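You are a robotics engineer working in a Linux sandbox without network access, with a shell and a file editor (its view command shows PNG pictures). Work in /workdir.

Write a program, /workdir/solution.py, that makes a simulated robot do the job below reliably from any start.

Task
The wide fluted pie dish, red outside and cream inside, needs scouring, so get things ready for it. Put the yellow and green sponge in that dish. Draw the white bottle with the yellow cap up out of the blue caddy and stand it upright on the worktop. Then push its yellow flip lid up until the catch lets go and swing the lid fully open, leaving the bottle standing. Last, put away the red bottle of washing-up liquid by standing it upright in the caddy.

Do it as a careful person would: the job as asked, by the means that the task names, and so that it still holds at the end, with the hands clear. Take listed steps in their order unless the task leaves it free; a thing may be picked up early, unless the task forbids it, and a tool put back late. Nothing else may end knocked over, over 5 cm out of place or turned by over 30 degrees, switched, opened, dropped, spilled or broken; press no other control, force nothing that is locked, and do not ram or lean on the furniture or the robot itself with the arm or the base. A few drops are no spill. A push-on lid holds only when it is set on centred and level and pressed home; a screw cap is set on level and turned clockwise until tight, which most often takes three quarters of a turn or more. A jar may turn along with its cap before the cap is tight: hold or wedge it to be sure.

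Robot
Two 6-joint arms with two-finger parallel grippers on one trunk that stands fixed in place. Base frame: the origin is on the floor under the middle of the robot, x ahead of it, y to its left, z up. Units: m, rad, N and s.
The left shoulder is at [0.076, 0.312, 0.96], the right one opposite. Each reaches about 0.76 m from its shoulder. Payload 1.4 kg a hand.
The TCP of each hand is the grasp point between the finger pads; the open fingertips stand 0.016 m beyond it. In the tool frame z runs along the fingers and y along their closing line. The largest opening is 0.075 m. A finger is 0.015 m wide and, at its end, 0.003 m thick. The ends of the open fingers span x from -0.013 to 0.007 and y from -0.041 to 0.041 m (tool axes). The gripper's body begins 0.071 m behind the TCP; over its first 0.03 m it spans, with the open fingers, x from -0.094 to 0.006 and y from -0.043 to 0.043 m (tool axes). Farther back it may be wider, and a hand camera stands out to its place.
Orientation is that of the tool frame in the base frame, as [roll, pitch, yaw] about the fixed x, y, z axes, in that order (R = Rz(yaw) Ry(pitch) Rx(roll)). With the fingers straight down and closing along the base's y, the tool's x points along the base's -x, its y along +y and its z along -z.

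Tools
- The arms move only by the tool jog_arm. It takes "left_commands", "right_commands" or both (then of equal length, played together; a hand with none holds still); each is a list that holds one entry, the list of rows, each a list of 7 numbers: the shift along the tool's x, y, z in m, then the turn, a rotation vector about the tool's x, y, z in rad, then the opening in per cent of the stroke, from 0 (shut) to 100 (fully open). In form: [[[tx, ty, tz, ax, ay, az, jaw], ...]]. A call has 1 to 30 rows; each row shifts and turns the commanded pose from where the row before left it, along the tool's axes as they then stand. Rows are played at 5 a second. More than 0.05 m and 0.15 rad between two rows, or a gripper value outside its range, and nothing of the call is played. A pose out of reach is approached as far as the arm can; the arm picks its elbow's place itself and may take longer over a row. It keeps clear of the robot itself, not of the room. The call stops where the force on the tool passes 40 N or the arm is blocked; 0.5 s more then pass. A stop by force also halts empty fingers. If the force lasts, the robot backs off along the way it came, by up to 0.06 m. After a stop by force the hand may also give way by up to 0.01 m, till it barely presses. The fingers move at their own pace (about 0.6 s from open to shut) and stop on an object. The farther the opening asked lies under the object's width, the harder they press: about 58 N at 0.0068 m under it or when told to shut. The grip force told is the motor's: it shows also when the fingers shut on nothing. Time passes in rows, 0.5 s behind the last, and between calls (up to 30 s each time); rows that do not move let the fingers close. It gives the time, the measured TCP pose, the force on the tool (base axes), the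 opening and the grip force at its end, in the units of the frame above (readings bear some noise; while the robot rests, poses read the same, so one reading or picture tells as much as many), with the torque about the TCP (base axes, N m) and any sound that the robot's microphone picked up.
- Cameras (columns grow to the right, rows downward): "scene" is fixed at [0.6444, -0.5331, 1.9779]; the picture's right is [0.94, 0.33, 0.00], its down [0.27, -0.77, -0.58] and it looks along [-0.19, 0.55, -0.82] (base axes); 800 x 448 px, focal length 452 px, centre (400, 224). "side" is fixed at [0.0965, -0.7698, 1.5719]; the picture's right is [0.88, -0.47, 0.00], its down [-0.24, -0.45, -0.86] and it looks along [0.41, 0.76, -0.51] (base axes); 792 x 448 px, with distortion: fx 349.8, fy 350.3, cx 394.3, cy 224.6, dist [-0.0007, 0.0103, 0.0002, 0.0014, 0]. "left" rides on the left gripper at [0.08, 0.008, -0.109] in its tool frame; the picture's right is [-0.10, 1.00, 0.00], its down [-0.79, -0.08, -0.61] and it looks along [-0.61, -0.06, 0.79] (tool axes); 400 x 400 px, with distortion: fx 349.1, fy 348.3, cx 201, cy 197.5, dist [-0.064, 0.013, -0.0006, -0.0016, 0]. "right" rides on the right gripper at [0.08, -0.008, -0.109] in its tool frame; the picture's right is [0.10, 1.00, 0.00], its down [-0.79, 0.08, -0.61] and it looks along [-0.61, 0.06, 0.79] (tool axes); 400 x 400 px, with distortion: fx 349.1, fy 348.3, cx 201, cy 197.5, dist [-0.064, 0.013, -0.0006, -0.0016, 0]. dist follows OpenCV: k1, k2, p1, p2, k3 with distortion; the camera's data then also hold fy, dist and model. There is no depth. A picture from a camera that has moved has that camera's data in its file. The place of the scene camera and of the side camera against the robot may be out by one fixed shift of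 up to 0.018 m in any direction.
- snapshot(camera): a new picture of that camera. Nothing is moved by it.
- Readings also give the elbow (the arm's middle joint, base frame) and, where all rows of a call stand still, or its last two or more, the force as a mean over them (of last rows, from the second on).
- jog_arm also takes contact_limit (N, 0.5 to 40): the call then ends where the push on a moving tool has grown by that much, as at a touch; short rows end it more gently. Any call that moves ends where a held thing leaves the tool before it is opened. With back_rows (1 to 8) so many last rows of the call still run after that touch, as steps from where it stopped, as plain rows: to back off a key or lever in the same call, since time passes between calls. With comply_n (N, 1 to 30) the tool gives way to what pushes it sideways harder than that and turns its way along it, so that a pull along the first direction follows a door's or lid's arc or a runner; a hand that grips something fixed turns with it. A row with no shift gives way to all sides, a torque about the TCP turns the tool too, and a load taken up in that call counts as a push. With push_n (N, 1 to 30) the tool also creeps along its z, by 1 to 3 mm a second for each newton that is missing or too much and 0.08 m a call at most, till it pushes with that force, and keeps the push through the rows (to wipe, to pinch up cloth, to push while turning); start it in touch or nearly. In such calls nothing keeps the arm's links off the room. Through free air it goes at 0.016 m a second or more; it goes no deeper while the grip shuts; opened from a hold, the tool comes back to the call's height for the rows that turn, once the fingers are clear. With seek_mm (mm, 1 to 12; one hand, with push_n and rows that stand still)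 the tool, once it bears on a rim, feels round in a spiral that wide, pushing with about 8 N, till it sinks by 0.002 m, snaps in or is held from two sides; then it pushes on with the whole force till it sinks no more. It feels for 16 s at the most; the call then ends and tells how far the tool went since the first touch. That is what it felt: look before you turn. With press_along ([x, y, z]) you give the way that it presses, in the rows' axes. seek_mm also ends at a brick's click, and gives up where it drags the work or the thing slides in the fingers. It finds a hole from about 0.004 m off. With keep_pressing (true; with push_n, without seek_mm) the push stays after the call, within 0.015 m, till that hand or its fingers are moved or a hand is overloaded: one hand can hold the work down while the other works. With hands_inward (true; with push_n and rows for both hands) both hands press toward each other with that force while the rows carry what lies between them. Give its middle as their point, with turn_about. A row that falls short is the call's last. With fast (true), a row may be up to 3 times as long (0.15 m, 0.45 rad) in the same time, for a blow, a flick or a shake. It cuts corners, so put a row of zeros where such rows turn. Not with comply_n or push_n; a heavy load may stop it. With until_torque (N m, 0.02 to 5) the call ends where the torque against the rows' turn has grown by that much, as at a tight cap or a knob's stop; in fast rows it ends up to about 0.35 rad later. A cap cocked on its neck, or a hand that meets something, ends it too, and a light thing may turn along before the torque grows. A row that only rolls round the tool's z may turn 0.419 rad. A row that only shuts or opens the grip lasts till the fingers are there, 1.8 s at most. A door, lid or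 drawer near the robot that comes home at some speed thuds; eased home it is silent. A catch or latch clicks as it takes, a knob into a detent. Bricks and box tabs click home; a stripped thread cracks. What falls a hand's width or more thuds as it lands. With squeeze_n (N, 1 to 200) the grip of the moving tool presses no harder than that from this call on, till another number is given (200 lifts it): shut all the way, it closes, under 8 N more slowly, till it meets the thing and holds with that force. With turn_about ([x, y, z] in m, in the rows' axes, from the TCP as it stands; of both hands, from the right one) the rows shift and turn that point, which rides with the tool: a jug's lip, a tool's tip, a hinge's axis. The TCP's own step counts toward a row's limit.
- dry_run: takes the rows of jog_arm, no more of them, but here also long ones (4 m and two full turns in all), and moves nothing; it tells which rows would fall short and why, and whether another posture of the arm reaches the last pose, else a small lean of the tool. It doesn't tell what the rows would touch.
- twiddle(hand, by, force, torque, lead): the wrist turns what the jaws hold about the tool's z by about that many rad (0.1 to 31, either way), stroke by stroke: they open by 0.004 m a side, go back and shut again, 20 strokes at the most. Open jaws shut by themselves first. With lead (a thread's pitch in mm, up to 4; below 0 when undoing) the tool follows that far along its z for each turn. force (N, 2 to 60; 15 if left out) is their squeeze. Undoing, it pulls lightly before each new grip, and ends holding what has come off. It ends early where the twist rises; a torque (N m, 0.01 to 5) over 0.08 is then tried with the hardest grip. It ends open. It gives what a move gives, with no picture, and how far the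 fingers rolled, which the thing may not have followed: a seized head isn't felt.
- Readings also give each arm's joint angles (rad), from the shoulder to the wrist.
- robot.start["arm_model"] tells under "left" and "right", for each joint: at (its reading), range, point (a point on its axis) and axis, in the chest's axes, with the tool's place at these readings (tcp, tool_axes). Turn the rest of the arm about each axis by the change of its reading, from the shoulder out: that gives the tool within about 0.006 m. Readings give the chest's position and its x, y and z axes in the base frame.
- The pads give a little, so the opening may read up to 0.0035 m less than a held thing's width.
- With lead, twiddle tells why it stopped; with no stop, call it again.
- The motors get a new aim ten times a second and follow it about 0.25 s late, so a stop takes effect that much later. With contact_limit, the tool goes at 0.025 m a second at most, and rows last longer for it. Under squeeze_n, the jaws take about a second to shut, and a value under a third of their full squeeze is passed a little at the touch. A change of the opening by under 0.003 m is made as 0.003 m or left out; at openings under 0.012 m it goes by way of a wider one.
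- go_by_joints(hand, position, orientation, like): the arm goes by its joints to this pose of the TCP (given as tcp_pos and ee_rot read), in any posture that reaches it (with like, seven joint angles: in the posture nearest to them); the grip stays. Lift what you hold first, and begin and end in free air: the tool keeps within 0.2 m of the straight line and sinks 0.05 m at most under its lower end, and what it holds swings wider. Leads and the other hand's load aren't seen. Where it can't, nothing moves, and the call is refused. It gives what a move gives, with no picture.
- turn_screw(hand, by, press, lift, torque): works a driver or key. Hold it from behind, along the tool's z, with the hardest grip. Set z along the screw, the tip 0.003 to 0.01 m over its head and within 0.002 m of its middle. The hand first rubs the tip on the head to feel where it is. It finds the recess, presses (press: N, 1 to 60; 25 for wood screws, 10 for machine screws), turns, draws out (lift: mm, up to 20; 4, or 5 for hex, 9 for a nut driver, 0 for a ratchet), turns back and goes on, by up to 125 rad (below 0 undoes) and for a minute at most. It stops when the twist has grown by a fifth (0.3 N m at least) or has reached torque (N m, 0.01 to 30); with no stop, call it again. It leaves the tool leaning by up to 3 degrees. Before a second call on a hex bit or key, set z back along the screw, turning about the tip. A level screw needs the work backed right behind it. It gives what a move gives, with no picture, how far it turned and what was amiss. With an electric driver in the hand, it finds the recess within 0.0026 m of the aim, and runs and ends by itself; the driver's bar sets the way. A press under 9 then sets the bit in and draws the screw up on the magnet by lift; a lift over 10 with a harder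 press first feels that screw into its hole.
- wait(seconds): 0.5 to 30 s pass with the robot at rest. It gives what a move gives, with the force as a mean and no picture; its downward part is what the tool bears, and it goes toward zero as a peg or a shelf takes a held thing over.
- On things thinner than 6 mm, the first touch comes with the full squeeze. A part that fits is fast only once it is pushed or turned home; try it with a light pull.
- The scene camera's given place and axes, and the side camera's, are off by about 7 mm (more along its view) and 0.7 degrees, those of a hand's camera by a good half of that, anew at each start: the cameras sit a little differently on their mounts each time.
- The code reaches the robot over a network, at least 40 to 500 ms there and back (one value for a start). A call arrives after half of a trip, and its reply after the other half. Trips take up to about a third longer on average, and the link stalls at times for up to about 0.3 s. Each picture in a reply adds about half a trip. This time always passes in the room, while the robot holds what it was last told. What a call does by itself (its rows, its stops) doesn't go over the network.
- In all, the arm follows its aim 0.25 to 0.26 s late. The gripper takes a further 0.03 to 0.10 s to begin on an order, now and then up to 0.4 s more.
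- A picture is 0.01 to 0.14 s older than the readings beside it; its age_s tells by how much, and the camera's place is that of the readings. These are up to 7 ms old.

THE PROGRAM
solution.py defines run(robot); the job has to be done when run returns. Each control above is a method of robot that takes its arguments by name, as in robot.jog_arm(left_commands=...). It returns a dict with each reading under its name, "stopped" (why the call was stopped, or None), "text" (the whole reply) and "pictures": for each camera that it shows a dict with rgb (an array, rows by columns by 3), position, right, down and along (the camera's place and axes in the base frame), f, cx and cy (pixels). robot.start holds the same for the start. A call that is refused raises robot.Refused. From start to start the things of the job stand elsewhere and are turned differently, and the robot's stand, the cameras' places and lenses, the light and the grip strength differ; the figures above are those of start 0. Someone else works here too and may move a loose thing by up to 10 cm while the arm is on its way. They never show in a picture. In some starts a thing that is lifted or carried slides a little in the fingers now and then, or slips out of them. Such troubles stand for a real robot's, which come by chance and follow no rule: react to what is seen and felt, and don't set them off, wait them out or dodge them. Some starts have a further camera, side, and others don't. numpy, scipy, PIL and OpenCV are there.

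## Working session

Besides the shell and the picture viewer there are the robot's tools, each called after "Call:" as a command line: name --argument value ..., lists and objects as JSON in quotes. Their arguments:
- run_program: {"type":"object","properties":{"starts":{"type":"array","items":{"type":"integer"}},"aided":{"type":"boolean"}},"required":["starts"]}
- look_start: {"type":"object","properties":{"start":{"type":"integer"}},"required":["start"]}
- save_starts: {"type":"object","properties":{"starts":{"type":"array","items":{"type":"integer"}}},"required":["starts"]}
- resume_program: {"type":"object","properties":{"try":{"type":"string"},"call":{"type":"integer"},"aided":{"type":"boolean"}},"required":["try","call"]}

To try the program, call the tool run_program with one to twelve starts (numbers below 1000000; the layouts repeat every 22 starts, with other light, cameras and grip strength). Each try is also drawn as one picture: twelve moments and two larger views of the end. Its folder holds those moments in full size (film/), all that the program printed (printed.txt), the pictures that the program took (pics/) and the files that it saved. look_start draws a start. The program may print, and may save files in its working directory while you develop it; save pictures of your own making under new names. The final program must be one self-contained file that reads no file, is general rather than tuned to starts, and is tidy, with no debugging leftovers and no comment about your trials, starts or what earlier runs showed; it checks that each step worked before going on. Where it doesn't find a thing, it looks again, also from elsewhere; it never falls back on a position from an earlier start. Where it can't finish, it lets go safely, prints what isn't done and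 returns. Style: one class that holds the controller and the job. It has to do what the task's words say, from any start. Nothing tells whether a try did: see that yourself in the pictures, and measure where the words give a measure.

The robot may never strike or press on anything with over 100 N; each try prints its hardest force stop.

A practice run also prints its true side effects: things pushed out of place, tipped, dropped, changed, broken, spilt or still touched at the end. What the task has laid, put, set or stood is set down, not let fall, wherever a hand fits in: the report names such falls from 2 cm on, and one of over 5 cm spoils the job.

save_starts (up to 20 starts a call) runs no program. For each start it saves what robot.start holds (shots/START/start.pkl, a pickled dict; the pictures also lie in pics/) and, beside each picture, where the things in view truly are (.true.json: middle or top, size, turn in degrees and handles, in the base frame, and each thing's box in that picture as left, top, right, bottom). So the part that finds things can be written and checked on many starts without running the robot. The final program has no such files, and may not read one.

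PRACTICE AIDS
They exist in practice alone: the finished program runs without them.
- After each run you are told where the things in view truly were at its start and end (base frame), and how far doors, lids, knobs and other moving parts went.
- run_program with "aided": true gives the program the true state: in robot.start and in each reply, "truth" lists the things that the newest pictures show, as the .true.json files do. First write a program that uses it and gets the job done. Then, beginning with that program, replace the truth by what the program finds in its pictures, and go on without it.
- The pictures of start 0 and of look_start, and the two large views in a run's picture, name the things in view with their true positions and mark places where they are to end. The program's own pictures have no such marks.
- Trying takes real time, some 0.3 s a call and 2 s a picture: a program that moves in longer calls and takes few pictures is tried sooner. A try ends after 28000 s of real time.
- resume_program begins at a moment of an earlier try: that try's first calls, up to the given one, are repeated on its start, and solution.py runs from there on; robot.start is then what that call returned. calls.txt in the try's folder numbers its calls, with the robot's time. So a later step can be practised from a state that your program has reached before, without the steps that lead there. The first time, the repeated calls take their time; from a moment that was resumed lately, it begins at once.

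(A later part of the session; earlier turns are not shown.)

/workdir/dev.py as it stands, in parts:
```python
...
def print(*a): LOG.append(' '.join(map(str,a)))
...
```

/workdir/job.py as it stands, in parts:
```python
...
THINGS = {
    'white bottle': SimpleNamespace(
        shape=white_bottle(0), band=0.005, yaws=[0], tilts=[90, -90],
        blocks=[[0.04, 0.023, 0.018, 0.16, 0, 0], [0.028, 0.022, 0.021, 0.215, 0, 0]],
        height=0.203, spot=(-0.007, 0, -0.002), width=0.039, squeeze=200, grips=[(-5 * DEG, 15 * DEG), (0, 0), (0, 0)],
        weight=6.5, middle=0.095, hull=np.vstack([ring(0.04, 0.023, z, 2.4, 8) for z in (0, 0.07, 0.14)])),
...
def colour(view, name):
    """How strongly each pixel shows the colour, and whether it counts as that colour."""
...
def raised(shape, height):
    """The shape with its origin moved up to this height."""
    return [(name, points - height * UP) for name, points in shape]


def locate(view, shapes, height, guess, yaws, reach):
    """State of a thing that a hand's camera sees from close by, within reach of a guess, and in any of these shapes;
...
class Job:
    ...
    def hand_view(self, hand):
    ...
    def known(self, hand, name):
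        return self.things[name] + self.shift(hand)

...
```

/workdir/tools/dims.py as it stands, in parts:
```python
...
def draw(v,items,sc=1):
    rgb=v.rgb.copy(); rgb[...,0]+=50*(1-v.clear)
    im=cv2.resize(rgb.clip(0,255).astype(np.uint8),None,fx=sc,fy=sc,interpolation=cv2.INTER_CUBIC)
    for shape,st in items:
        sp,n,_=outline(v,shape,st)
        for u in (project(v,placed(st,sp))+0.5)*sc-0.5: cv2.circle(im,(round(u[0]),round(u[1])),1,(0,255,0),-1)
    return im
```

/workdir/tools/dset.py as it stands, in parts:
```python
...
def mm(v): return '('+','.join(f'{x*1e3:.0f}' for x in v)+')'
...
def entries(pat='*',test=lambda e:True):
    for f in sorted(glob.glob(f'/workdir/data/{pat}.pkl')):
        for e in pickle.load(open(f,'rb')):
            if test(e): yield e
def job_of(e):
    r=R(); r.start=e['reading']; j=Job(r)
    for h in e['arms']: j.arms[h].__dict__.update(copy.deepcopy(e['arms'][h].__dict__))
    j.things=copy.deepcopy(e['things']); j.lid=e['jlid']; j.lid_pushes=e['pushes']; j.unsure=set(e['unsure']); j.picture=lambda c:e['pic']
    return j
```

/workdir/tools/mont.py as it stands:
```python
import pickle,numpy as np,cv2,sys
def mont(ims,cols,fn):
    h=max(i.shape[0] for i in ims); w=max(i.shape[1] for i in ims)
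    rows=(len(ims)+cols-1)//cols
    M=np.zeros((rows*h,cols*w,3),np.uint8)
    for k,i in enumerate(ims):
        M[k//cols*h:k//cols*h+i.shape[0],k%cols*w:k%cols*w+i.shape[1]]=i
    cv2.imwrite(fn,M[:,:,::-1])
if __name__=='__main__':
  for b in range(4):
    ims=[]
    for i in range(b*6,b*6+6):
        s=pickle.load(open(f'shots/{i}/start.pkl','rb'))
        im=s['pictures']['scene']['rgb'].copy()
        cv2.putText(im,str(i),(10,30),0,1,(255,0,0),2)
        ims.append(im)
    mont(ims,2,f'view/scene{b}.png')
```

```bash
cd /workdir && grep -v TRUE runs/035_start30/log.txt | cut -c1-220 | sed -n '45,270p' | grep -v ' travel>swing\|>settle' | cut -c1-200
```

```text
  !!stopped 38 stopped (right hand): the held thing left the tool; the commanded pose is now the measured one
[39] 108.2 R pick_up>line p=(439,-222,1173) hp=36,10 e=(-0,0,-0) 0.1d aim=(0,-0,0) w=5.0 gap=0.0
Trouble: the right arm stopped: stopped (right hand): the held thing left the tool; the commanded pose is now the measured one
[41] 110.7 R jaws (0.075,) gap=74.7 force=0.1 e=(-0,-0,0)
[42] 113.1 R recover>let_go>line p=(366,-275,1192) hp=36,9 e=(-2,-1,4) 1.0d aim=(-2,1,4) w=0.0 gap=74.7
[43] 115.7 R recover>let_go>park>travel>swing p=(280,-300,1181) hp=0,30 e=(-0,0,1) 0.5d aim=(-2,-0,2) w=0.0 gap=74.7
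[45] 117.7 L jaws (0.075,) gap=75.0 force=0.0 e=(0,0,0)
[46] 118.7 L recover>let_go>park>travel>swing p=(282,298,1175) hp=-1,31 e=(2,-3,-5) 1.2d aim=(2,-0,-1) w=0.0 gap=75.0
[47] survey 30 unsure [] w(0.544,0.053,0.927,-90)(3,-22) r(0.415,-0.249,0.923,-116)(-3,-21) c(0.604,0.145,0.923,-91)(4,-20) d(0.669,-0.358,0.923,-90)(3,-19) s(0.670,-0.365,0.931,-174)(1,-30)
Next: stand the white bottle on the worktop
  plan (('red bottle', 'right', 'worktop'), ('white bottle', 'left', 'worktop')) [ 0.453  0.247  0.     0.     0.44  -0.4    0.     0.    -0.535 -0.436  0.105  0.     0.     0.44  -0.18   0.     0.   
[48] 149.1 R pick_up>close_in>travel>swing p=(344,-261,1141) hp=26,15 e=(-0,0,-2) 0.5d aim=(0,-0,-1) w=0.0 gap=74.7
[49] survey 0 unsure [] w(0.544,0.053,0.927,-90)(3,-22) r(0.415,-0.249,0.923,-116)(-3,-21) c(0.604,0.145,0.923,-91)(4,-20) d(0.669,-0.358,0.923,-90)(3,-19) s(0.670,-0.365,0.931,-174)(1,-30)
[50] sight R red bottle (0.431,-0.221,0.920,-112) reach 0.06 lean [1.4 1.4] sup 0.80  offset (16,28,-3) vs true (13,7,-3) 1
[51] 152.5 R pick_up>close_in>line p=(393,-240,1122) hp=27,15 e=(1,-0,-5) 0.8d aim=(1,0,-0) w=0.0 gap=74.7
[52] sight R red bottle (0.441,-0.214,0.928,-113) reach 0.025 lean [1.6 1.6] sup 0.75  offset (26,35,5) vs true (23,14,5) -0
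[53] 154.4 R pick_up>close_in>line p=(401,-234,1135) hp=26,14 e=(-1,-0,0) 0.4d aim=(1,1,2) w=0.0 gap=74.7
[54] sight R red bottle (0.437,-0.216,0.925,-113) reach 0.025 lean [0.1 2.6] sup 0.67  offset (22,33,2) vs true (19,12,2) -0
[55] 157.0 R pick_up>close_in>line p=(437,-217,1123) hp=26,14 e=(-0,-1,2) 0.4d aim=(3,1,4) w=0.0 gap=74.7
[56] 158.6 R jaws (0, 200) gap=27.0 force=50.3 e=(1,-0,3)
  !!stopped 57 stopped (right hand): the held thing left the tool; the commanded pose is now the measured one
[58] 160.7 R pick_up>line p=(443,-217,1185) hp=26,7 e=(-0,-0,0) 0.0d aim=(0,0,0) w=5.0 gap=0.0
Trouble: the right arm stopped: stopped (right hand): the held thing left the tool; the commanded pose is now the measured one
[60] 163.2 R jaws (0.075,) gap=75.0 force=0.1 e=(0,-1,-0)
[61] 165.4 R recover>let_go>line p=(360,-256,1196) hp=26,7 e=(-2,-0,-0) 0.4d aim=(-1,-0,-3) w=0.0 gap=75.0
[62] 167.6 R recover>let_go>park>travel>swing p=(279,-300,1179) hp=0,30 e=(-1,0,-1) 0.4d aim=(-2,0,1) w=0.0 gap=75.0
[64] 169.6 L jaws (0.075,) gap=75.0 force=0.1 e=(-0,0,0)
[65] 170.6 L recover>let_go>park>travel>swing p=(277,302,1183) hp=1,29 e=(-3,2,3) 0.9d aim=(-2,1,3) w=0.0 gap=75.0
[66] survey 40 unsure [] w(0.544,0.053,0.927,-90)(3,-22) r(0.406,-0.251,0.923,-114)(-4,-22) c(0.604,0.145,0.923,-91)(4,-20) d(0.669,-0.358,0.923,-90)(3,-19) s(0.670,-0.365,0.931,-174)(1,-30)
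Next: stand the white bottle on the worktop
  plan (('red bottle', 'right', 'worktop'), ('white bottle', 'left', 'worktop')) [ 0.06   0.237  0.     0.     0.44  -0.392  0.     0.    -0.497 -0.442  0.118  0.     0.     0.44  -0.178  0.     0.   
[67] 202.7 R pick_up>close_in>travel>swing p=(336,-223,1147) hp=4,13 e=(-0,1,3) 0.6d aim=(-0,0,-1) w=0.0 gap=75.0
[68] survey 0 unsure [] w(0.544,0.053,0.927,-90)(3,-22) r(0.406,-0.251,0.923,-114)(-4,-22) c(0.604,0.145,0.923,-91)(4,-20) d(0.669,-0.358,0.923,-90)(3,-19) s(0.670,-0.365,0.931,-174)(1,-30)
[69] sight R red bottle (0.469,-0.213,0.947,-114) reach 0.06 lean [ 0.4 -0.2] sup 0.23  offset (22,33,2) vs true (59,16,24) -1
Trouble: the right camera does not show the red bottle where it should be
[71] 206.4 R jaws (0.075,) gap=75.0 force=0.0 e=(0,-0,-0)
[72] 208.7 R recover>let_go>line p=(247,-231,1171) hp=4,13 e=(-2,-2,4) 1.2d aim=(-1,-1,1) w=0.0 gap=75.0
[73] 211.5 R recover>let_go>park>travel>swing p=(281,-300,1179) hp=0,30 e=(1,0,-1) 0.2d aim=(-1,-0,1) w=0.0 gap=75.0
[75] 213.4 L jaws (0.075,) gap=75.0 force=0.1 e=(0,-0,-0)
[76] 214.4 L recover>let_go>park>travel>swing p=(283,299,1173) hp=0,32 e=(3,-1,-7) 1.5d aim=(-1,-0,-2) w=0.0 gap=75.0
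[77] survey 0 unsure ['red bottle'] w(0.544,0.053,0.927,-90)(3,-22) r(0.406,-0.251,0.923,-114)(-4,-22) c(0.604,0.145,0.923,-91)(4,-20) d(0.669,-0.358,0.923,-90)(3,-19) s(0.670,-0.365,0.931,-174)(1,-30
[77] look_for red bottle
[78] 217.7 R take_stock>look_for>travel>swing p=(319,-302,1120) hp=-1,60 e=(-1,-2,0) 0.7d aim=(1,-1,1) w=0.0 gap=75.0
[80] 249.8 R take_stock>look_for>park>travel>swing p=(280,-300,1176) hp=0,30 e=(0,1,-3) 0.5d aim=(-2,-1,-2) w=0.0 gap=75.0
[80] found (0.403,-0.256,0.943,-63) 90 true (0.410,-0.229,0.923,67)
Next: stand the red bottle up again
  choice [ 1.687  0.273 -0.087 -1.047  0.   ] margin -156
  choice [ 0.286  0.374  0.527 -0.03   0.007] margin 29
[81] 253.5 R stand_up>close_in>travel>swing p=(347,-264,980) hp=27,21 e=(2,-1,2) 0.4d aim=(-1,-1,-1) w=0.0 gap=75.0
[82] survey 0 unsure [] w(0.544,0.053,0.927,-90)(3,-22) r(0.403,-0.256,0.923,-63)/90(-7,-27) c(0.604,0.145,0.923,-91)(4,-20) d(0.669,-0.358,0.923,-90)(3,-19) s(0.670,-0.365,0.931,-174)(1,-30)
[83] sight R red bottle (0.453,-0.206,0.891,-48) reach 0.06 lean [-0.1  3.3] sup 0.37  offset (28,48,-32) vs true (43,23,-32) 65
  [84] MOVED washing-up liquid (12,3,1) 1
[84] 259.9 R stand_up>close_in>line p=(423,-234,932) hp=44,20 e=(1,2,7) 1.7d aim=(2,1,-5) w=0.0 gap=75.0
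[85] sight R red bottle (0.428,-0.203,0.914,-48) reach 0.025 lean [-0.4  0.5] sup 0.00  offset (28,48,-32) vs true (6,23,-9) 60
Trouble: the right camera does not show the red bottle where it should be
[87] 262.4 R jaws (0.075,) gap=75.0 force=0.0 e=(-0,-0,0)
[88] 264.8 R recover>let_go>line p=(363,-294,965) hp=43,20 e=(1,-2,2) 0.6d aim=(1,-1,5) w=0.0 gap=75.0
[89] 267.6 R recover>let_go>park>travel>swing p=(278,-300,1181) hp=0,29 e=(-2,-0,1) 0.5d aim=(-2,1,3) w=0.0 gap=75.0
[91] 269.6 L jaws (0.075,) gap=75.0 force=0.0 e=(-0,-0,0)
[92] 270.6 L recover>let_go>park>travel>swing p=(278,300,1186) hp=-0,29 e=(-2,-0,6) 1.3d aim=(0,1,3) w=0.0 gap=75.0
[93] survey 0 unsure ['red bottle'] w(0.544,0.053,0.927,-90)(3,-22) r(0.425,-0.254,0.923,-48)/90(4,-28) c(0.604,0.145,0.923,-91)(4,-20) d(0.669,-0.358,0.923,-90)(3,-19) s(0.670,-0.365,0.931,-174)(1,-3
[93] look_for red bottle
[94] 278.8 R take_stock>look_for>travel>swing p=(320,-301,1120) hp=-1,60 e=(-0,-1,-0) 0.4d aim=(0,-2,1) w=0.0 gap=75.0
[96] 311.1 R take_stock>look_for>park>travel>swing p=(278,-299,1177) hp=0,30 e=(-2,1,-3) 0.7d aim=(-1,-0,-3) w=0.0 gap=75.0
[96] found (0.395,-0.278,0.951,-88) 0 true (0.421,-0.226,0.923,72)
Next: stand the white bottle on the worktop
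  plan (('red bottle', 'right', 'worktop'), ('white bottle', 'left', 'worktop')) [ 0.575  0.138  0.     0.     0.578 -0.144  0.     0.     0.12  -0.452  0.127  0.     0.     0.44  -0.18   0.     0.   
[97] 343.7 R pick_up>close_in>travel>swing p=(345,-282,1100) hp=32,8 e=(1,-1,0) 0.5d aim=(-0,-0,-0) w=0.0 gap=75.0
[98] survey 39 unsure [] w(0.544,0.053,0.927,-90)(3,-22) r(0.417,-0.247,0.923,-110)(-4,-21) c(0.604,0.145,0.923,-91)(4,-20) d(0.669,-0.358,0.923,-90)(3,-19) s(0.670,-0.365,0.931,-174)(1,-30)
Trouble: something has been moved
[100] 346.6 R jaws (0.075,) gap=75.0 force=0.1 e=(-0,0,-0)
[101] 348.5 R recover>let_go>line p=(284,-324,1110) hp=32,8 e=(2,-3,0) 0.6d aim=(-1,0,2) w=0.0 gap=75.0
[102] 352.5 R recover>let_go>park>travel>swing p=(278,-299,1178) hp=-0,30 e=(-2,1,-1) 0.5d aim=(-0,-1,1) w=0.0 gap=75.0
[104] 354.4 L jaws (0.075,) gap=75.0 force=0.0 e=(0,-0,-0)
[105] 355.4 L recover>let_go>park>travel>swing p=(282,301,1175) hp=-0,31 e=(2,1,-5) 0.8d aim=(2,0,-1) w=0.0 gap=75.0
[106] survey 0 unsure [] w(0.544,0.053,0.927,-90)(3,-22) r(0.417,-0.247,0.923,-110)(-4,-21) c(0.604,0.145,0.923,-91)(4,-20) d(0.669,-0.358,0.923,-90)(3,-19) s(0.670,-0.365,0.931,-174)(1,-30)
Next: stand the white bottle on the worktop
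  plan (('red bottle', 'right', 'worktop'), ('white bottle', 'left', 'worktop')) [ 0.556  0.262  0.     0.     0.587 -0.144  0.     0.    -0.043 -0.461  0.119  0.     0.     0.44  -0.178  0.     0.   
[107] 387.7 R pick_up>close_in>travel>swing p=(368,-248,1109) hp=32,15 e=(1,-1,-2) 0.6d aim=(1,-0,-3) w=0.0 gap=75.0
[108] survey 0 unsure [] w(0.544,0.053,0.927,-90)(3,-22) r(0.417,-0.247,0.923,-110)(-4,-21) c(0.604,0.145,0.923,-91)(4,-20) d(0.669,-0.358,0.923,-90)(3,-19) s(0.670,-0.365,0.931,-174)(1,-30)
[109] sight R red bottle (0.423,-0.227,0.916,-109) reach 0.06 lean [2.6 1.9] sup 0.78  offset (6,20,-7) vs true (2,-1,-7) -1
[110] 391.1 R pick_up>close_in>line p=(386,-251,1123) hp=33,15 e=(-1,-0,-1) 0.5d aim=(1,0,2) w=0.0 gap=75.0
[111] sight R red bottle (0.426,-0.224,0.920,-111) reach 0.025 lean [2.5 1.6] sup 0.71  offset (9,23,-3) vs true (5,2,-3) -3
[112] 393.9 R pick_up>close_in>line p=(426,-225,1116) hp=33,15 e=(-0,-1,1) 0.5d aim=(3,1,4) w=0.0 gap=75.0
[113] 395.5 R jaws (0, 200) gap=29.7 force=49.9 e=(0,-1,1)
[114] 396.3 R pick_up>line p=(427,-226,1140) hp=33,15 e=(0,-2,-0) 0.3d aim=(5,3,41) w=5.0 gap=29.7
[115] 397.2 R pick_up>line p=(426,-225,1160) hp=33,15 e=(-0,-1,-0) 0.3d aim=(5,3,40) w=4.8 gap=29.7
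  follow off 1 offset (9,23,-3)
[116] survey 1 unsure ['red bottle'] w(0.544,0.053,0.927,-90)(3,-22) r(0.418,-0.249,0.923,-111)(-3,-21) c(0.604,0.145,0.923,-91)(4,-20) d(0.669,-0.358,0.923,-90)(3,-19) s(0.670,-0.365,0.931,-174)(1,-3
  replan (('red bottle', 'right', 'worktop'), ('white bottle', 'left', 'worktop')) [ 1.818 -0.026  0.     0.     0.595 -0.145  0.     0.    -0.042 -0.449  0.109  0.     0.     0.44  -0.18   0.     0. 
[119] 403.3 R set_down>travel>swing p=(603,-120,1161) hp=-1,15 e=(-2,2,1) 0.5d aim=(5,-1,57) w=4.8 gap=29.7
  follow off 4 offset (5,22,-3)
[120] survey 4 unsure ['red bottle'] w(0.544,0.053,0.927,-90)(3,-22) r(0.598,-0.140,0.923,-145)(2,-25) c(0.604,0.145,0.923,-91)(4,-20) d(0.669,-0.358,0.923,-90)(3,-19) s(0.670,-0.365,0.931,-174)(1,-30
[121] 404.8 R set_down>line p=(604,-122,1139) hp=-2,16 e=(-0,0,-6) 1.0d aim=(2,-3,62) w=4.8 gap=29.7
[122] 405.6 R set_down>line p=(606,-121,1120) hp=-2,15 e=(2,1,-3) 0.3d aim=(2,-3,59) w=4.8 gap=29.7
[123] 407.4 R set_down>lower>line p=(608,-122,1118) hp=-2,12 e=(3,0,18) 3.3d aim=(-0,0,17) w=4.8 gap=29.7
[124] 409.0 R set_down>lower>line p=(606,-121,1117) hp=-2,15 e=(1,1,-1) 0.1d aim=(1,-0,3) w=4.8 gap=29.7
[125] 411.0 R jaws (0.075,) gap=74.4 force=0.1 e=(1,1,-1)
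[126] 413.4 R set_down>let_go>line p=(519,-120,1140) hp=-2,15 e=(1,-1,-1) 0.3d aim=(-4,-0,0) w=0.0 gap=74.4
[127] sight R red bottle (0.620,-0.114,0.934,-160) reach 0.025 lean [ 3.1 -2.3] sup 0.77  offset (19,29,11) vs true (25,1,11) -18
[128] 416.7 R set_down>let_go>park>travel>swing p=(279,-300,1179) hp=0,30 e=(-1,-0,-1) 0.2d aim=(-2,0,-1) w=0.0 gap=74.4
[129] survey 9 unsure ['sponge'] w(0.544,0.053,0.927,-90)(3,-22) r(0.594,-0.136,0.923,-156)(-1,-21) c(0.604,0.145,0.923,-91)(4,-20) d(0.669,-0.358,0.923,-90)(3,-19) s(0.670,-0.365,0.931,-174)(1,-30)
[129] look_for sponge
[130] 424.5 R take_stock>look_for>travel>swing p=(321,-301,1122) hp=-0,60 e=(1,-1,2) 0.2d aim=(0,1,0) w=0.0 gap=74.4
[132] 428.0 R take_stock>look_for>park>travel>swing p=(280,-300,1182) hp=0,29 e=(-0,0,3) 0.7d aim=(-2,-0,-4) w=0.0 gap=74.4
[132] found (0.667,-0.368,0.898,-180) 0 true (0.669,-0.335,0.930,-176)
Next: stand the white bottle on the worktop
  plan (('white bottle', 'left', 'worktop'),) [-0.423  0.107  0.     0.     0.44  -0.181  0.     0.    -0.047] margin 21 cost 0.46
[133] 433.7 L pick_up>close_in>travel>swing p=(463,114,1134) hp=-24,6 e=(0,-0,1) 0.5d aim=(1,-2,-5) w=0.0 gap=75.0
[134] survey 0 unsure [] w(0.544,0.053,0.927,-90)(3,-22) r(0.594,-0.136,0.923,-156)(-1,-21) c(0.604,0.145,0.923,-91)(4,-20) d(0.669,-0.358,0.923,-90)(3,-19) s(0.667,-0.368,0.931,-180)(-2,-33)
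[135] sight L white bottle (0.539,0.074,0.933,-90) reach 0.06 lean [-0.1  0.6] sup 0.89  offset (-5,22,6) vs true (-2,-1,6) -0
[136] 437.0 L pick_up>close_in>line p=(498,92,1132) hp=-24,7 e=(-1,-1,-2) 0.4d aim=(2,-2,3) w=0.0 gap=75.0
[137] sight L white bottle (0.540,0.074,0.933,-88) reach 0.025 lean [-0.2  1.2] sup 0.82  offset (-5,22,6) vs true (-1,-1,6) 2
[138] 439.5 L pick_up>close_in>line p=(540,74,1128) hp=-24,6 e=(-0,-0,-1) 0.4d aim=(3,-1,3) w=0.0 gap=75.0
[139] 440.9 L jaws (0, 200) gap=39.3 force=50.0 e=(0,1,-0)
[140] 441.8 L pick_up>line p=(542,75,1151) hp=-24,6 e=(1,2,-3) 0.3d aim=(-6,1,87) w=6.5 gap=39.3
[142] 443.8 L pick_up>line p=(540,74,1276) hp=-25,6 e=(-1,0,-2) 0.3d aim=(-9,2,71) w=6.0 gap=39.0
[143] survey 0 unsure ['white bottle'] w(0.543,0.053,0.927,-89)(4,-21) r(0.594,-0.136,0.923,-156)(-1,-21) c(0.604,0.145,0.923,-91)(4,-20) d(0.669,-0.358,0.923,-90)(3,-19) s(0.667,-0.368,0.931,-180)(-2
  replan (('white bottle', 'left', 'worktop'),) [ 1.796  0.024  0.     0.     0.44  -0.181  0.     0.    -0.065] margin 33 cost 0.28
[148] 450.7 L set_down>travel>swing p=(436,-163,1162) hp=-4,7 e=(-1,-4,-8) 1.4d aim=(-2,8,61) w=6.6 gap=39.0
[149] survey 5 unsure ['white bottle'] w(0.436,-0.181,0.923,-69)(1,-19) r(0.594,-0.136,0.923,-156)(-1,-21) c(0.604,0.145,0.923,-91)(4,-20) d(0.669,-0.358,0.923,-90)(3,-19) s(0.669,-0.363,0.931,-174)(0
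[152] 453.8 L set_down>line p=(436,-160,1156) hp=-4,6 e=(-0,-1,2) 0.3d aim=(-3,13,66) w=6.2 gap=39.0
[153] 454.7 L set_down>line p=(436,-160,1134) hp=-4,6 e=(-0,-1,2) 0.3d aim=(-2,10,66) w=6.2 gap=39.0
[154] 455.6 L set_down>lower>line p=(437,-157,1128) hp=-3,5 e=(0,2,19) 2.3d aim=(-1,2,28) w=6.2 gap=39.0
[155] 457.5 L set_down>lower>line p=(437,-159,1127) hp=-4,6 e=(1,-0,-1) 0.3d aim=(-1,-1,5) w=6.2 gap=39.0
[156] 459.3 L jaws (0.075,) gap=75.0 force=0.1 e=(-0,-1,-1)
[157] 461.5 L set_down>let_go>line p=(348,-151,1143) hp=-4,6 e=(1,2,5) 0.1d aim=(-3,3,4) w=0.0 gap=75.0
[158] sight L white bottle (0.432,-0.158,0.931,-70) reach 0.025 lean [-1.8  1.2] sup 0.91  offset (-8,23,8) vs true (-2,1,8) -1
[159] 466.9 L set_down>let_go>park>travel>swing p=(276,301,1186) hp=0,28 e=(-4,1,6) 1.7d aim=(-0,-0,-4) w=0.0 gap=75.0
[160] survey 9 unsure ['sponge'] w(0.432,-0.183,0.923,-70)(-2,-24) r(0.594,-0.136,0.923,-156)(-1,-21) c(0.604,0.145,0.923,-91)(4,-20) d(0.669,-0.358,0.923,-90)(3,-19) s(0.669,-0.363,0.931,-174)(0,-28)
[160] look_for sponge
[161] 475.6 R take_stock>look_for>travel>swing p=(320,-300,1121) hp=-0,60 e=(0,-0,1) 0.1d aim=(-0,1,-0) w=0.0 gap=74.4
[163] 479.2 R take_stock>look_for>park>travel>swing p=(280,-300,1181) hp=0,30 e=(1,-0,1) 0.4d aim=(-3,-1,-4) w=0.0 gap=74.4
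[163] found (0.669,-0.374,0.897,-186) 0 true (0.669,-0.335,0.930,-176)
Next: open the flip lid
  choice [0.13  0.046 0.247] margin 33
[164] 483.9 L open_lid>close_in>travel>swing p=(380,-35,1070) hp=-70,2 e=(2,-1,3) 0.9d aim=(-2,-1,-5) w=0.0 gap=75.0
[165] survey 0 unsure [] w(0.432,-0.183,0.923,-70)(-2,-24) r(0.594,-0.136,0.923,-156)(-1,-21) c(0.604,0.145,0.923,-91)(4,-20) d(0.669,-0.358,0.923,-90)(3,-19) s(0.669,-0.374,0.931,-186)(-0,-39)
[166] sight L white bottle (0.429,-0.157,0.930,-71) reach 0.06 lean [ 0.2 -0.4] sup 0.69  offset (-3,26,7) vs true (-5,2,7) -2
[167] 486.9 L open_lid>close_in>line p=(404,-78,1070) hp=-70,2 e=(2,1,6) 1.2d aim=(1,-4,-1) w=0.0 gap=75.0
[168] sight L white bottle (0.431,-0.158,0.931,-69) reach 0.025 lean [ 0.3 -0.4] sup 0.72  offset (-1,25,8) vs true (-3,1,8) -0
[169] 489.8 L open_lid>close_in>line p=(428,-151,1064) hp=-69,2 e=(0,-1,3) 0.6d aim=(1,-2,-4) w=0.0 gap=75.0
[170] 491.7 L jaws (0, 200) gap=45.0 force=49.9 e=(1,-1,3)
[171] 493.3 R jaws (0,) gap=0.0 force=39.3 e=(1,-1,-0)
[172] 497.1 R open_lid>travel>swing p=(358,-191,1145) hp=35,0 e=(0,1,1) 0.3d aim=(-0,-1,-3) w=0.0 gap=0.0
[173] sight R white bottle (0.439,-0.160,0.920,-70) reach 0.05 lean [1.8 2.7] sup 0.97  offset (7,23,-3) vs true (5,-1,-3) -1
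[174] 499.5 R open_lid>pop_lid>line p=(394,-179,1119) hp=35,0 e=(-0,0,0) 0.3d aim=(0,0,-2) w=0.0 gap=0.0
[175] sight R white bottle (0.441,-0.159,0.921,-69) reach 0.012 lean [1.3 0.4] sup 0.97  offset (9,23,-2) vs true (7,-0,-2) 0
[176] 501.8 R open_lid>pop_lid>line p=(409,-176,1119) hp=35,-0 e=(-1,-1,-1) 0.4d aim=(3,2,4) w=0.0 gap=0.0
[177] 506.6 R open_lid>pop_lid p=(405,-173,1187) hp=36,-11 e=(-6,1,62) 12.8d aim=(-2,1,6) w=0.0 gap=0.0
[178] 508.0 R open_lid>pop_lid>line p=(377,-192,1186) hp=36,-11 e=(1,2,-0) 0.4d aim=(-2,-1,-4) w=0.0 gap=0.0
[179] 510.0 R open_lid>line p=(375,-188,1131) hp=35,0 e=(-1,0,-0) 0.3d aim=(-0,0,-4) w=0.0 gap=0.0
[180] sight R white bottle (0.440,-0.158,0.920,-69) reach 0.012 lean [1.7 2.3] sup 0.88 lid 40/42.4 offset (8,25,-3) vs true (4,1,-3) 0
[181] 513.6 R open_lid>swing_lid>line p=(406,-174,1140) hp=36,11 e=(0,-0,-1) 0.3d aim=(1,1,1) w=0.0 gap=0.0
[182] 518.0 R open_lid>swing_lid p=(470,-148,1150) hp=36,23 e=(-1,-0,12) 2.2d aim=(3,1,-14) w=0.0 gap=0.0
[183] 520.0 R open_lid>swing_lid>line p=(439,-160,1178) hp=36,26 e=(2,2,-4) 0.7d aim=(-2,-2,6) w=0.0 gap=0.0
[184] 522.2 R open_lid>swing_lid>line p=(388,-180,1162) hp=36,-1 e=(-2,0,2) 0.5d aim=(-0,-1,-1) w=0.0 gap=0.0
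[185] 523.6 R open_lid>line p=(376,-186,1131) hp=36,0 e=(1,0,1) 0.3d aim=(-2,-1,-2) w=0.0 gap=0.0
[186] sight R white bottle (0.442,-0.160,0.920,-68) reach 0.012 lean [1.6 3. ] sup 0.86 lid 150/150.0 offset (10,23,-3) vs true (6,-1,-3) -0
[187] 525.9 R open_lid>line p=(349,-199,1140) hp=36,0 e=(0,0,-0) 0.1d aim=(-2,-1,-4) w=0.0 gap=0.0
[188] 529.7 R open_lid>park>travel>swing p=(281,-299,1181) hp=0,30 e=(1,1,1) 0.7d aim=(-2,-1,2) w=0.0 gap=0.0
[189] 531.3 R jaws (0.075,) gap=75.0 force=0.1 e=(0,1,0)
[190] 532.7 L jaws (0.075,) gap=75.0 force=0.1 e=(2,-1,3)
[191] 535.1 L open_lid>let_go>line p=(394,-68,1063) hp=-69,3 e=(-2,-2,-2) 0.5d aim=(-0,2,4) w=0.0 gap=75.0
[192] 539.6 L open_lid>let_go>park>travel>swing p=(278,300,1183) hp=-0,29 e=(-2,-0,3) 1.1d aim=(-1,2,3) w=0.0 gap=75.0
[193] survey 3 unsure [] w(0.433,-0.180,0.923,-68)(-2,-21) r(0.594,-0.136,0.923,-156)(-1,-21) c(0.604,0.145,0.923,-91)(4,-20) d(0.669,-0.358,0.923,-90)(3,-19) s(0.669,-0.374,0.931,-186)(-0,-39)
Next: stand the red bottle in the caddy
  plan (('red bottle', 'right', 'caddy'),) [ 1.251  0.134  0.     0.     0.056 -0.063  0.175  0.     0.323] margin 20 cost 1.27
[194] 550.7 R pick_up>close_in>travel>swing p=(575,-204,1133) hp=71,7 e=(0,-2,5) 1.3d aim=(2,2,-2) w=0.0 gap=75.0
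[195] survey 0 unsure [] w(0.433,-0.180,0.923,-68)(-2,-21) r(0.594,-0.136,0.923,-156)(-1,-21) c(0.604,0.145,0.923,-91)(4,-20) d(0.669,-0.358,0.923,-90)(3,-19) s(0.669,-0.374,0.931,-186)(-0,-39)
[196] sight R red bottle (0.593,-0.115,0.922,-153) reach 0.06 lean [1.4 1.8] sup 0.56  offset (-1,21,-1) vs true (-2,-0,-1) -11
[197] 554.4 R pick_up>close_in>line p=(580,-158,1120) hp=72,8 e=(0,-1,-4) 0.4d aim=(-1,2,2) w=0.0 gap=75.0
[198] sight R red bottle (0.620,-0.122,0.909,-153) reach 0.025 lean [-0.3 -0.6] sup 0.00  offset (-1,21,-1) vs true (25,-7,-14) -11
Trouble: the right camera does not show the red bottle where it should be
[200] 557.1 R jaws (0.075,) gap=75.0 force=0.0 e=(0,-0,0)
[201] 559.5 R recover>let_go>line p=(553,-244,1131) hp=72,8 e=(0,-2,-1) 0.1d aim=(2,-2,-1) w=0.0 gap=75.0
[202] 563.6 R recover>let_go>park>travel>swing p=(280,-301,1184) hp=0,29 e=(-0,-1,4) 1.2d aim=(-1,1,-4) w=0.0 gap=75.0
[204] 565.6 L jaws (0.075,) gap=75.0 force=0.0 e=(0,-0,-0)
[205] 566.6 L recover>let_go>park>travel>swing p=(282,302,1180) hp=1,30 e=(2,2,-0) 0.7d aim=(-0,1,1) w=0.0 gap=75.0
[206] survey 13 unsure ['red bottle'] w(0.433,-0.180,0.923,-68)(-2,-21) r(0.594,-0.136,0.923,-153)(-1,-21) c(0.604,0.145,0.923,-91)(4,-20) d(0.669,-0.358,0.923,-90)(3,-19) s(0.669,-0.362,0.931,-174)(0
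[206] look_for red bottle
[207] 570.5 R take_stock>look_for>travel>swing p=(295,-187,1118) hp=26,60 e=(-0,3,-2) 0.6d aim=(-0,2,1) w=0.0 gap=75.0
[209] 585.5 R take_stock>look_for>park>travel>swing p=(280,-300,1181) hp=-0,29 e=(1,0,1) 0.8d aim=(-2,-0,-4) w=0.0 gap=75.0
[210] 588.4 R take_stock>look_for>travel>swing p=(321,-298,1119) hp=1,60 e=(1,2,-1) 0.6d aim=(-0,2,1) w=0.0 gap=75.0
[212] 602.6 R take_stock>look_for>park>travel>swing p=(280,-304,1180) hp=-1,30 e=(0,-4,0) 1.0d aim=(-2,-0,-3) w=0.0 gap=75.0
[213] 606.5 L take_stock>look_for>travel>swing p=(227,101,1120) hp=-50,60 e=(-0,-0,0) 0.2d aim=(-1,-2,0) w=0.0 gap=75.0
[215] 623.9 L take_stock>look_for>park>travel>swing p=(278,300,1179) hp=-0,30 e=(-2,-0,-1) 0.3d aim=(-1,0,-2) w=0.0 gap=75.0
[216] 626.7 L take_stock>look_for>travel>swing p=(295,190,1120) hp=-25,60 e=(-0,0,0) 0.3d aim=(-0,-2,0) w=0.0 gap=75.0
[218] 643.6 L take_stock>look_for>park>travel>swing p=(279,302,1181) hp=0,30 e=(-1,2,1) 0.6d aim=(0,-0,-3) w=0.0 gap=75.0
[219] 647.5 R take_stock>look_for>travel>swing p=(226,-100,1119) hp=50,60 e=(-1,0,-1) 0.3d aim=(-2,2,1) w=0.0 gap=75.0
[221] 677.7 R take_stock>look_for>park>travel>swing p=(280,-301,1180) hp=-0,30 e=(-0,-1,-0) 0.4d aim=(-1,-1,-3) w=0.0 gap=75.0
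[222] 680.3 L take_stock>look_for>travel>swing p=(319,299,1119) hp=-0,60 e=(-1,-1,-1) 0.5d aim=(1,1,1) w=0.0 gap=75.0
[224] 698.9 L take_stock>look_for>park>travel>swing p=(281,301,1182) hp=0,30 e=(1,1,2) 0.3d aim=(-1,-3,-4) w=0.0 gap=75.0
Trouble: the red bottle is nowhere to be seen
too many troubles
```

```bash
cd /workdir && cat tools/sp.py tools/pics.py tools/dset.py tools/mkset.py; ls runs/035_start30/pics | head -80
```

```text
"""sp.py NAME [pat]: redo hand sightings of one thing from the data set"""
from dset import *
name=dict(s='sponge',w='white bottle',r='red bottle')[sys.argv[1][0]]; ims=[]
for e in entries(sys.argv[2] if len(sys.argv)>2 else '*',lambda e:e.get('name')==name):
    j=job_of(e); cam=e['cam']; v=j.hand_view(cam); th=THINGS[name]; g=j.known(cam,name); t=e['T'].get(name,g); reach=e['reach']
    shape=getattr(th,'close',th.shape)
    s,sup=locate(v,[shape],th.height,g,th.yaws if name=='sponge' and reach>0.03 else np.array([0]),reach)
    print(len(ims),e['run'],e['call'],cam[0],reach,mm((s-t)[:3]),np.degrees(np.r_[wrap(s[3]-t[3],np.pi),s[4:]]).round(0),f'{sup:.2f}','| was',*re.findall(r'sup \S+|vs true.*',e['old']),flush=True)
    im=draw(v,[(raised(shape,th.height),s+np.r_[0,0,th.height,0,0,0])],1)[:220,50:350].copy(); cv2.putText(im,str(len(ims)),(5,210),0,0.7,(255,0,255),2); ims.append(im)
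mont(ims,6,'/workdir/view/p.png')
import sys,glob,cv2,numpy as np
sys.path.insert(0,'tools')
from mont import mont
run=sys.argv[1]; pat=sys.argv[2].split(','); cols=int(sys.argv[3]); sc=float(sys.argv[4]) if len(sys.argv)>4 else 1
lo,hi=(map(int,sys.argv[5].split('-')) if len(sys.argv)>5 else (1,9999))
fs=sorted(f for p in pat for f in glob.glob(f'runs/{run}*/pics/*_{p}.png'))
ims=[]
for f in fs:
    n=int(f.split('/')[-1].split('_')[0])
    if not lo<=n<=hi: continue
    im=cv2.resize(cv2.imread(f)[:,:,::-1],None,fx=sc,fy=sc,interpolation=cv2.INTER_CUBIC if sc>1 else cv2.INTER_AREA).copy()
    cv2.putText(im,f.split('/')[-1][:-4],(5,18),0,0.55,(255,0,255),2); ims.append(im)
mont(ims,cols,'view/p.png'); print(len(ims))
from dims import *
import job
import copy,os,re
def mm(v): return '('+','.join(f'{x*1e3:.0f}' for x in v)+')'
class R:
    class Refused(Exception): pass
def entries(pat='*',test=lambda e:True):
    for f in sorted(glob.glob(f'/workdir/data/{pat}.pkl')):
        for e in pickle.load(open(f,'rb')):
            if test(e): yield e
def job_of(e):
    r=R(); r.start=e['reading']; j=Job(r)
    for h in e['arms']: j.arms[h].__dict__.update(copy.deepcopy(e['arms'][h].__dict__))
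    j.things=copy.deepcopy(e['things']); j.lid=e['jlid']; j.lid_pushes=e['pushes']; j.unsure=set(e['unsure']); j.picture=lambda c:e['pic']
    return j
"""mkset.py RUN...: store the hand sightings and scene pictures of dev runs under data/"""
from replay import *
os.makedirs('/workdir/data',exist_ok=True)
for d in sys.argv[1:]:
    run=os.path.basename(d.rstrip('/'))
    if not os.path.exists(f'/workdir/runs/{run}/log.pkl') or os.path.exists(f'/workdir/data/{run}.pkl'): continue
    lf=f'/workdir/runs/{run}/log.txt'; txt=open(lf if os.path.exists(lf) else f'/workdir/runs/{run}/printed.txt').read()
    what={int(a):(b,r) for a,b,r in re.findall(r'\[(\d+)\] sight \w (white bottle|red bottle|sponge|caddy|dish)(.*)',txt)}
    out=[]
    try:
        for c,cam,j,T,lid in shots(run):
            p=j.picture(cam)
            e=dict(run=run,call=c,cam=cam,pic=p,T=T,lid=lid,things=dict(j.things),reading={k:v for k,v in j.reading.items() if k not in('pictures','truth','text')},
                   arms=j.arms,jlid=j.lid,pushes=j.lid_pushes,unsure=set(j.unsure),truth=j.truth,shown=j.shown,tilts=j.tilts,usual=j.usual_offset)
            if c in what:
                e['name']=what[c][0]; e['reach']=float((re.findall(r'reach ([0-9.]+)',what[c][1]) or [0.04])[0]); e['old']=what[c][1]
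            out.append(e)
    except Exception as x: print(run,'failed',repr(x)); continue
    pickle.dump(out,open(f'/workdir/data/{run}.pkl','wb')); print(run,len(out))
000_left.json
000_left.png
000_right.json
000_right.png
000_scene.json
000_scene.png
000_side.json
000_side.png
007_scene.json
007_scene.png
010_right.json
010_right.png
012_scene.json
012_scene.png
015_scene.json
015_scene.png
016_right.json
016_right.png
018_right.json
018_right.png
025_scene.json
025_scene.png
028_scene.json
028_scene.png
037_right.json
037_right.png
039_scene.json
039_scene.png
042_scene.json
042_scene.png
043_right.json
043_right.png
045_right.json
045_right.png
060_scene.json
060_scene.png
063_scene.json
063_scene.png
064_right.json
064_right.png
066_right.json
066_right.png
068_right.json
068_right.png
082_scene.json
082_scene.png
085_scene.json
085_scene.png
086_right.json
086_right.png
095_scene.json
095_scene.png
097_right.json
097_right.png
101_scene.json
101_scene.png
102_right.json
102_right.png
104_right.json
104_right.png
113_scene.json
113_scene.png
115_right.json
115_right.png
120_scene.json
120_scene.png
128_scene.json
128_scene.png
131_scene.json
131_scene.png
132_right.json
132_right.png
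134_right.json
134_right.png
139_scene.json
139_scene.png
143_scene.json
143_scene.png
150_right.json
150_right.png
```

```bash
cd /workdir && python3 tools/pics.py 035_start30 right 6 0.7 40-400 && (cd tools; export OMP_NUM_THREADS=1; python3 mkset.py ../runs/035* )
```

```text
24
035_start22 32
035_start23 32
035_start24 41
035_start25 40
035_start26 41
035_start27 48
035_start28 42
035_start29 64
035_start30 64
035_start31 32
035_start32 39
035_start34 39
```

View /workdir/view/p.png

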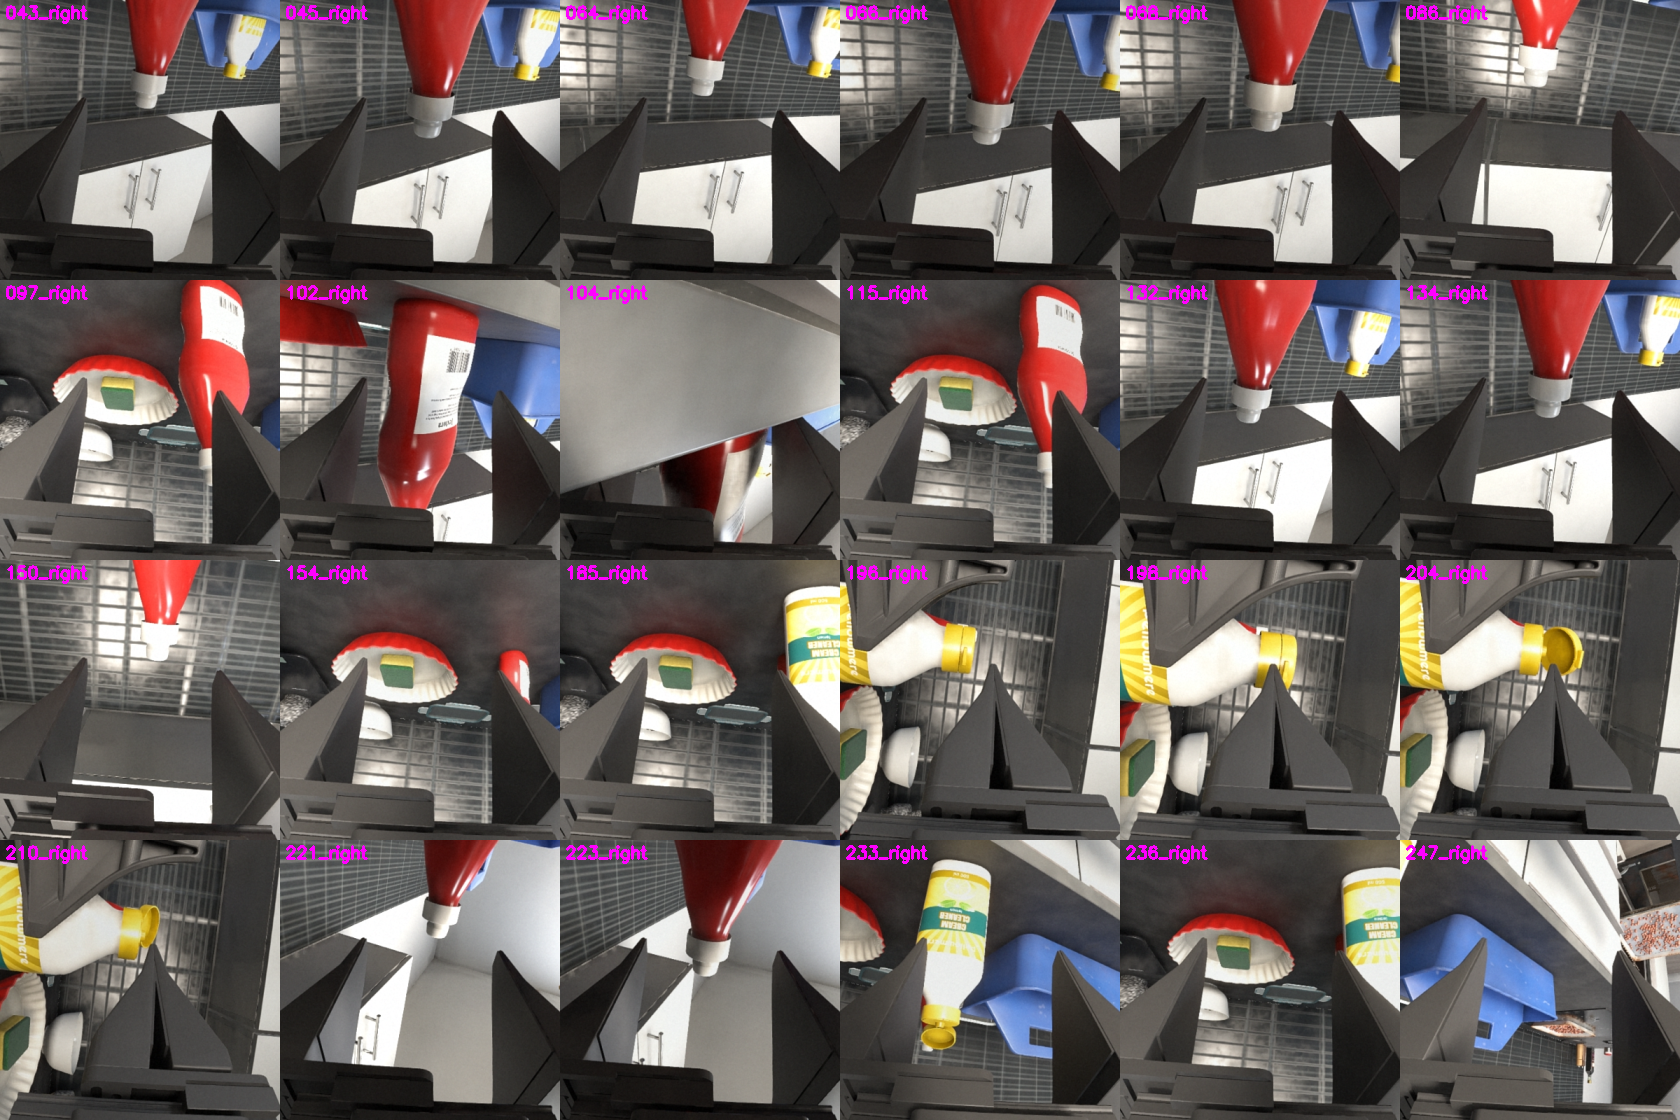

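```bash
cd /workdir/tools && export OMP_NUM_THREADS=1 && python3 sp.py r '035_start30' 
```

```text
0 035_start30 7 r 0.08 (-1,2,-5) [1. 2. 0.] 0.79 | was sup 0.79 vs true (-1,2,-5) 1
1 035_start30 33 r 0.06 (9,7,-1) [-2.  3.  1.] 0.78 | was sup 0.78 vs true (9,7,-1) -2
2 035_start30 35 r 0.025 (9,7,1) [-7.  1.  3.] 0.76 | was sup 0.76 vs true (9,7,1) -7
3 035_start30 50 r 0.06 (13,7,-3) [1. 1. 1.] 0.80 | was sup 0.80 vs true (13,7,-3) 1
4 035_start30 52 r 0.025 (23,14,5) [-0.  2.  2.] 0.75 | was sup 0.75 vs true (23,14,5) -0
5 035_start30 54 r 0.025 (19,12,2) [-0.  0.  3.] 0.67 | was sup 0.67 vs true (19,12,2) -0
6 035_start30 69 r 0.06 (59,16,24) [-1.  0. -0.] 0.23 | was sup 0.23 vs true (59,16,24) -1
7 035_start30 83 r 0.06 (23,1,-7) [50.  2.  0.] 0.28 | was sup 0.37 vs true (43,23,-32) 65
8 035_start30 85 r 0.025 (47,10,-36) [60. -1. -2.] 0.14 | was sup 0.00 vs true (6,23,-9) 60
9 035_start30 109 r 0.06 (2,-1,-7) [-1.  3.  2.] 0.78 | was sup 0.78 vs true (2,-1,-7) -1
10 035_start30 111 r 0.025 (5,2,-3) [-3.  3.  2.] 0.71 | was sup 0.71 vs true (5,2,-3) -3
11 035_start30 127 r 0.025 (25,1,11) [-18.   3.  -2.] 0.77 | was sup 0.77 vs true (25,1,11) -18
12 035_start30 196 r 0.06 (-2,-0,-1) [-11.   1.   2.] 0.56 | was sup 0.56 vs true (-2,-0,-1) -11
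13 035_start30 198 r 0.025 (25,-7,-14) [-11.  -0.  -1.] 0.00 | was sup 0.00 vs true (25,-7,-14) -11
```

View /workdir/view/p.png

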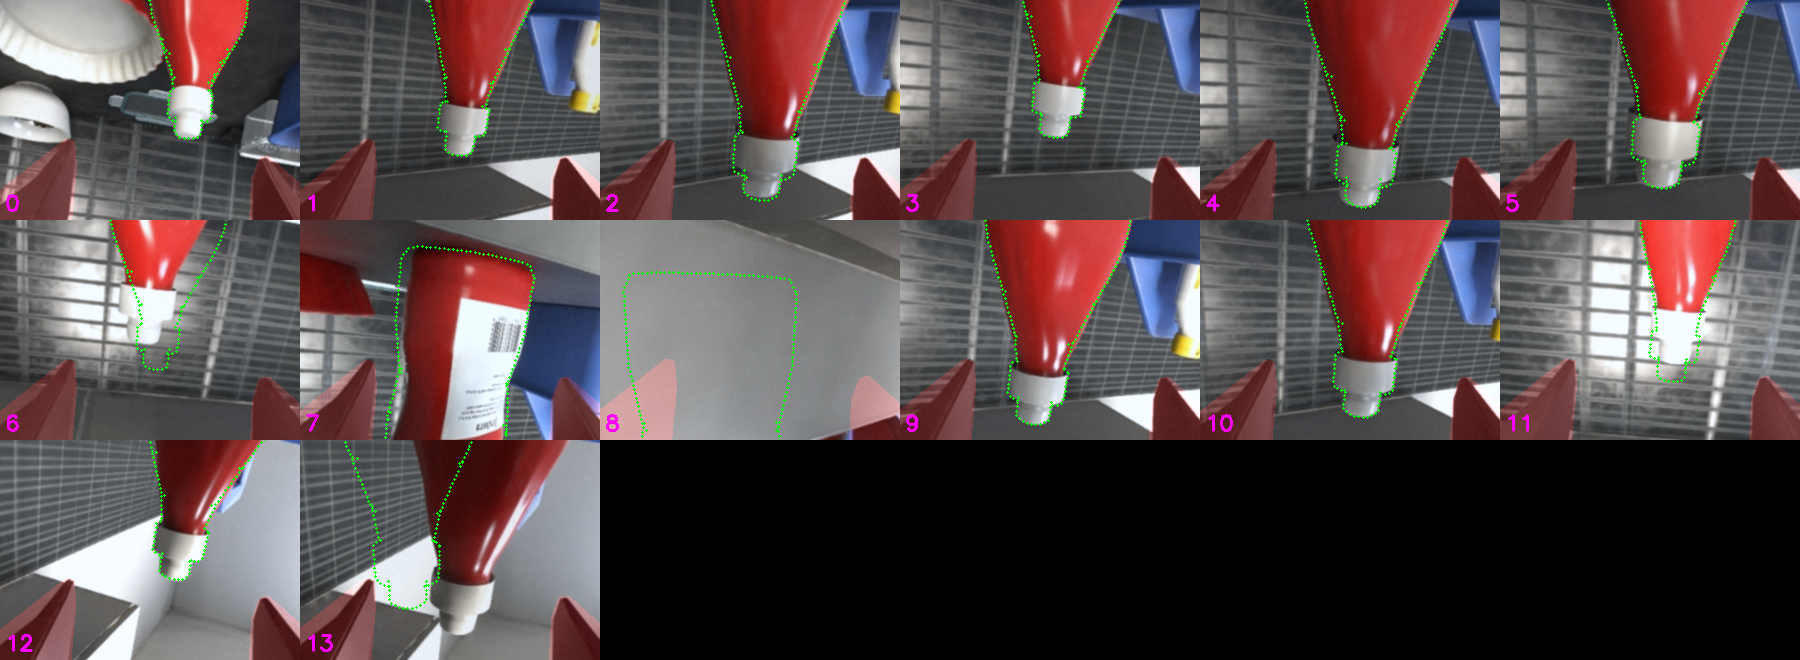

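```bash
cd /workdir/tools && export OMP_NUM_THREADS=1 && cat > dbg.py <<'EOF'
from dset import *
name='red bottle'; ims=[]
for e in entries('035_start30',lambda e:e.get('name')==name and e['call'] in(69,127,198)):
    j=job_of(e); cam=e['cam']; v=j.hand_view(cam); th=THINGS[name]; g=j.known(cam,name); t=e['T'].get(name,g); reach=e['reach']
    print('guess-true',mm((g-t)[:3]))
    log=[]
    os_,of_=job.search,job.fit
    def S(*a): r=os_(*a); log.append(('search',r[0],r[1])); return r
    def F(*a): r=of_(*a); log.append(('fit',r[1],r[0])); return r
    job.search,job.fit=S,F
    s,sup=job.locate(v,[th.shape],th.height,g,[0],reach)
    job.search,job.fit=os_,of_
    ims.append(cv2.cvtColor((job.colour(v,'red')[1]*255).astype(np.uint8),cv2.COLOR_GRAY2RGB)[:220,50:350].copy())
    ims.append(cv2.cvtColor((job.colour(v,'pale')[1]*255).astype(np.uint8),cv2.COLOR_GRAY2RGB)[:220,50:350].copy())
    for k,sc,st in log:
        print(e['call'],k,round(sc,2),mm(st[:3]-t[:3]-[0,0,th.height]),np.degrees(st[4:]).round())
        ims.append(draw(v,[(raised(th.shape,th.height),st)],1)[:220,50:350].copy())
mont(ims,5,'/workdir/view/p.png')
EOF
python3 dbg.py
```

```text
guess-true (18,11,2)
69 search 0.09 (75,20,26) [0. 0.]
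69 fit 0.25 (58,16,24) [ 0. -0.]
69 fit 0.23 (59,16,24) [ 0. -0.]
guess-true (11,-6,-3)
127 search 0.1 (34,4,10) [0. 0.]
127 fit 0.75 (24,2,11) [ 2. -2.]
127 fit 0.77 (25,1,11) [ 3. -2.]
guess-true (-2,-0,-1)
198 search 0.1 (17,-24,-21) [0. 0.]
198 fit 0.0 (27,-6,-13) [-0. -0.]
198 fit 0.0 (25,-7,-14) [-0. -1.]
```

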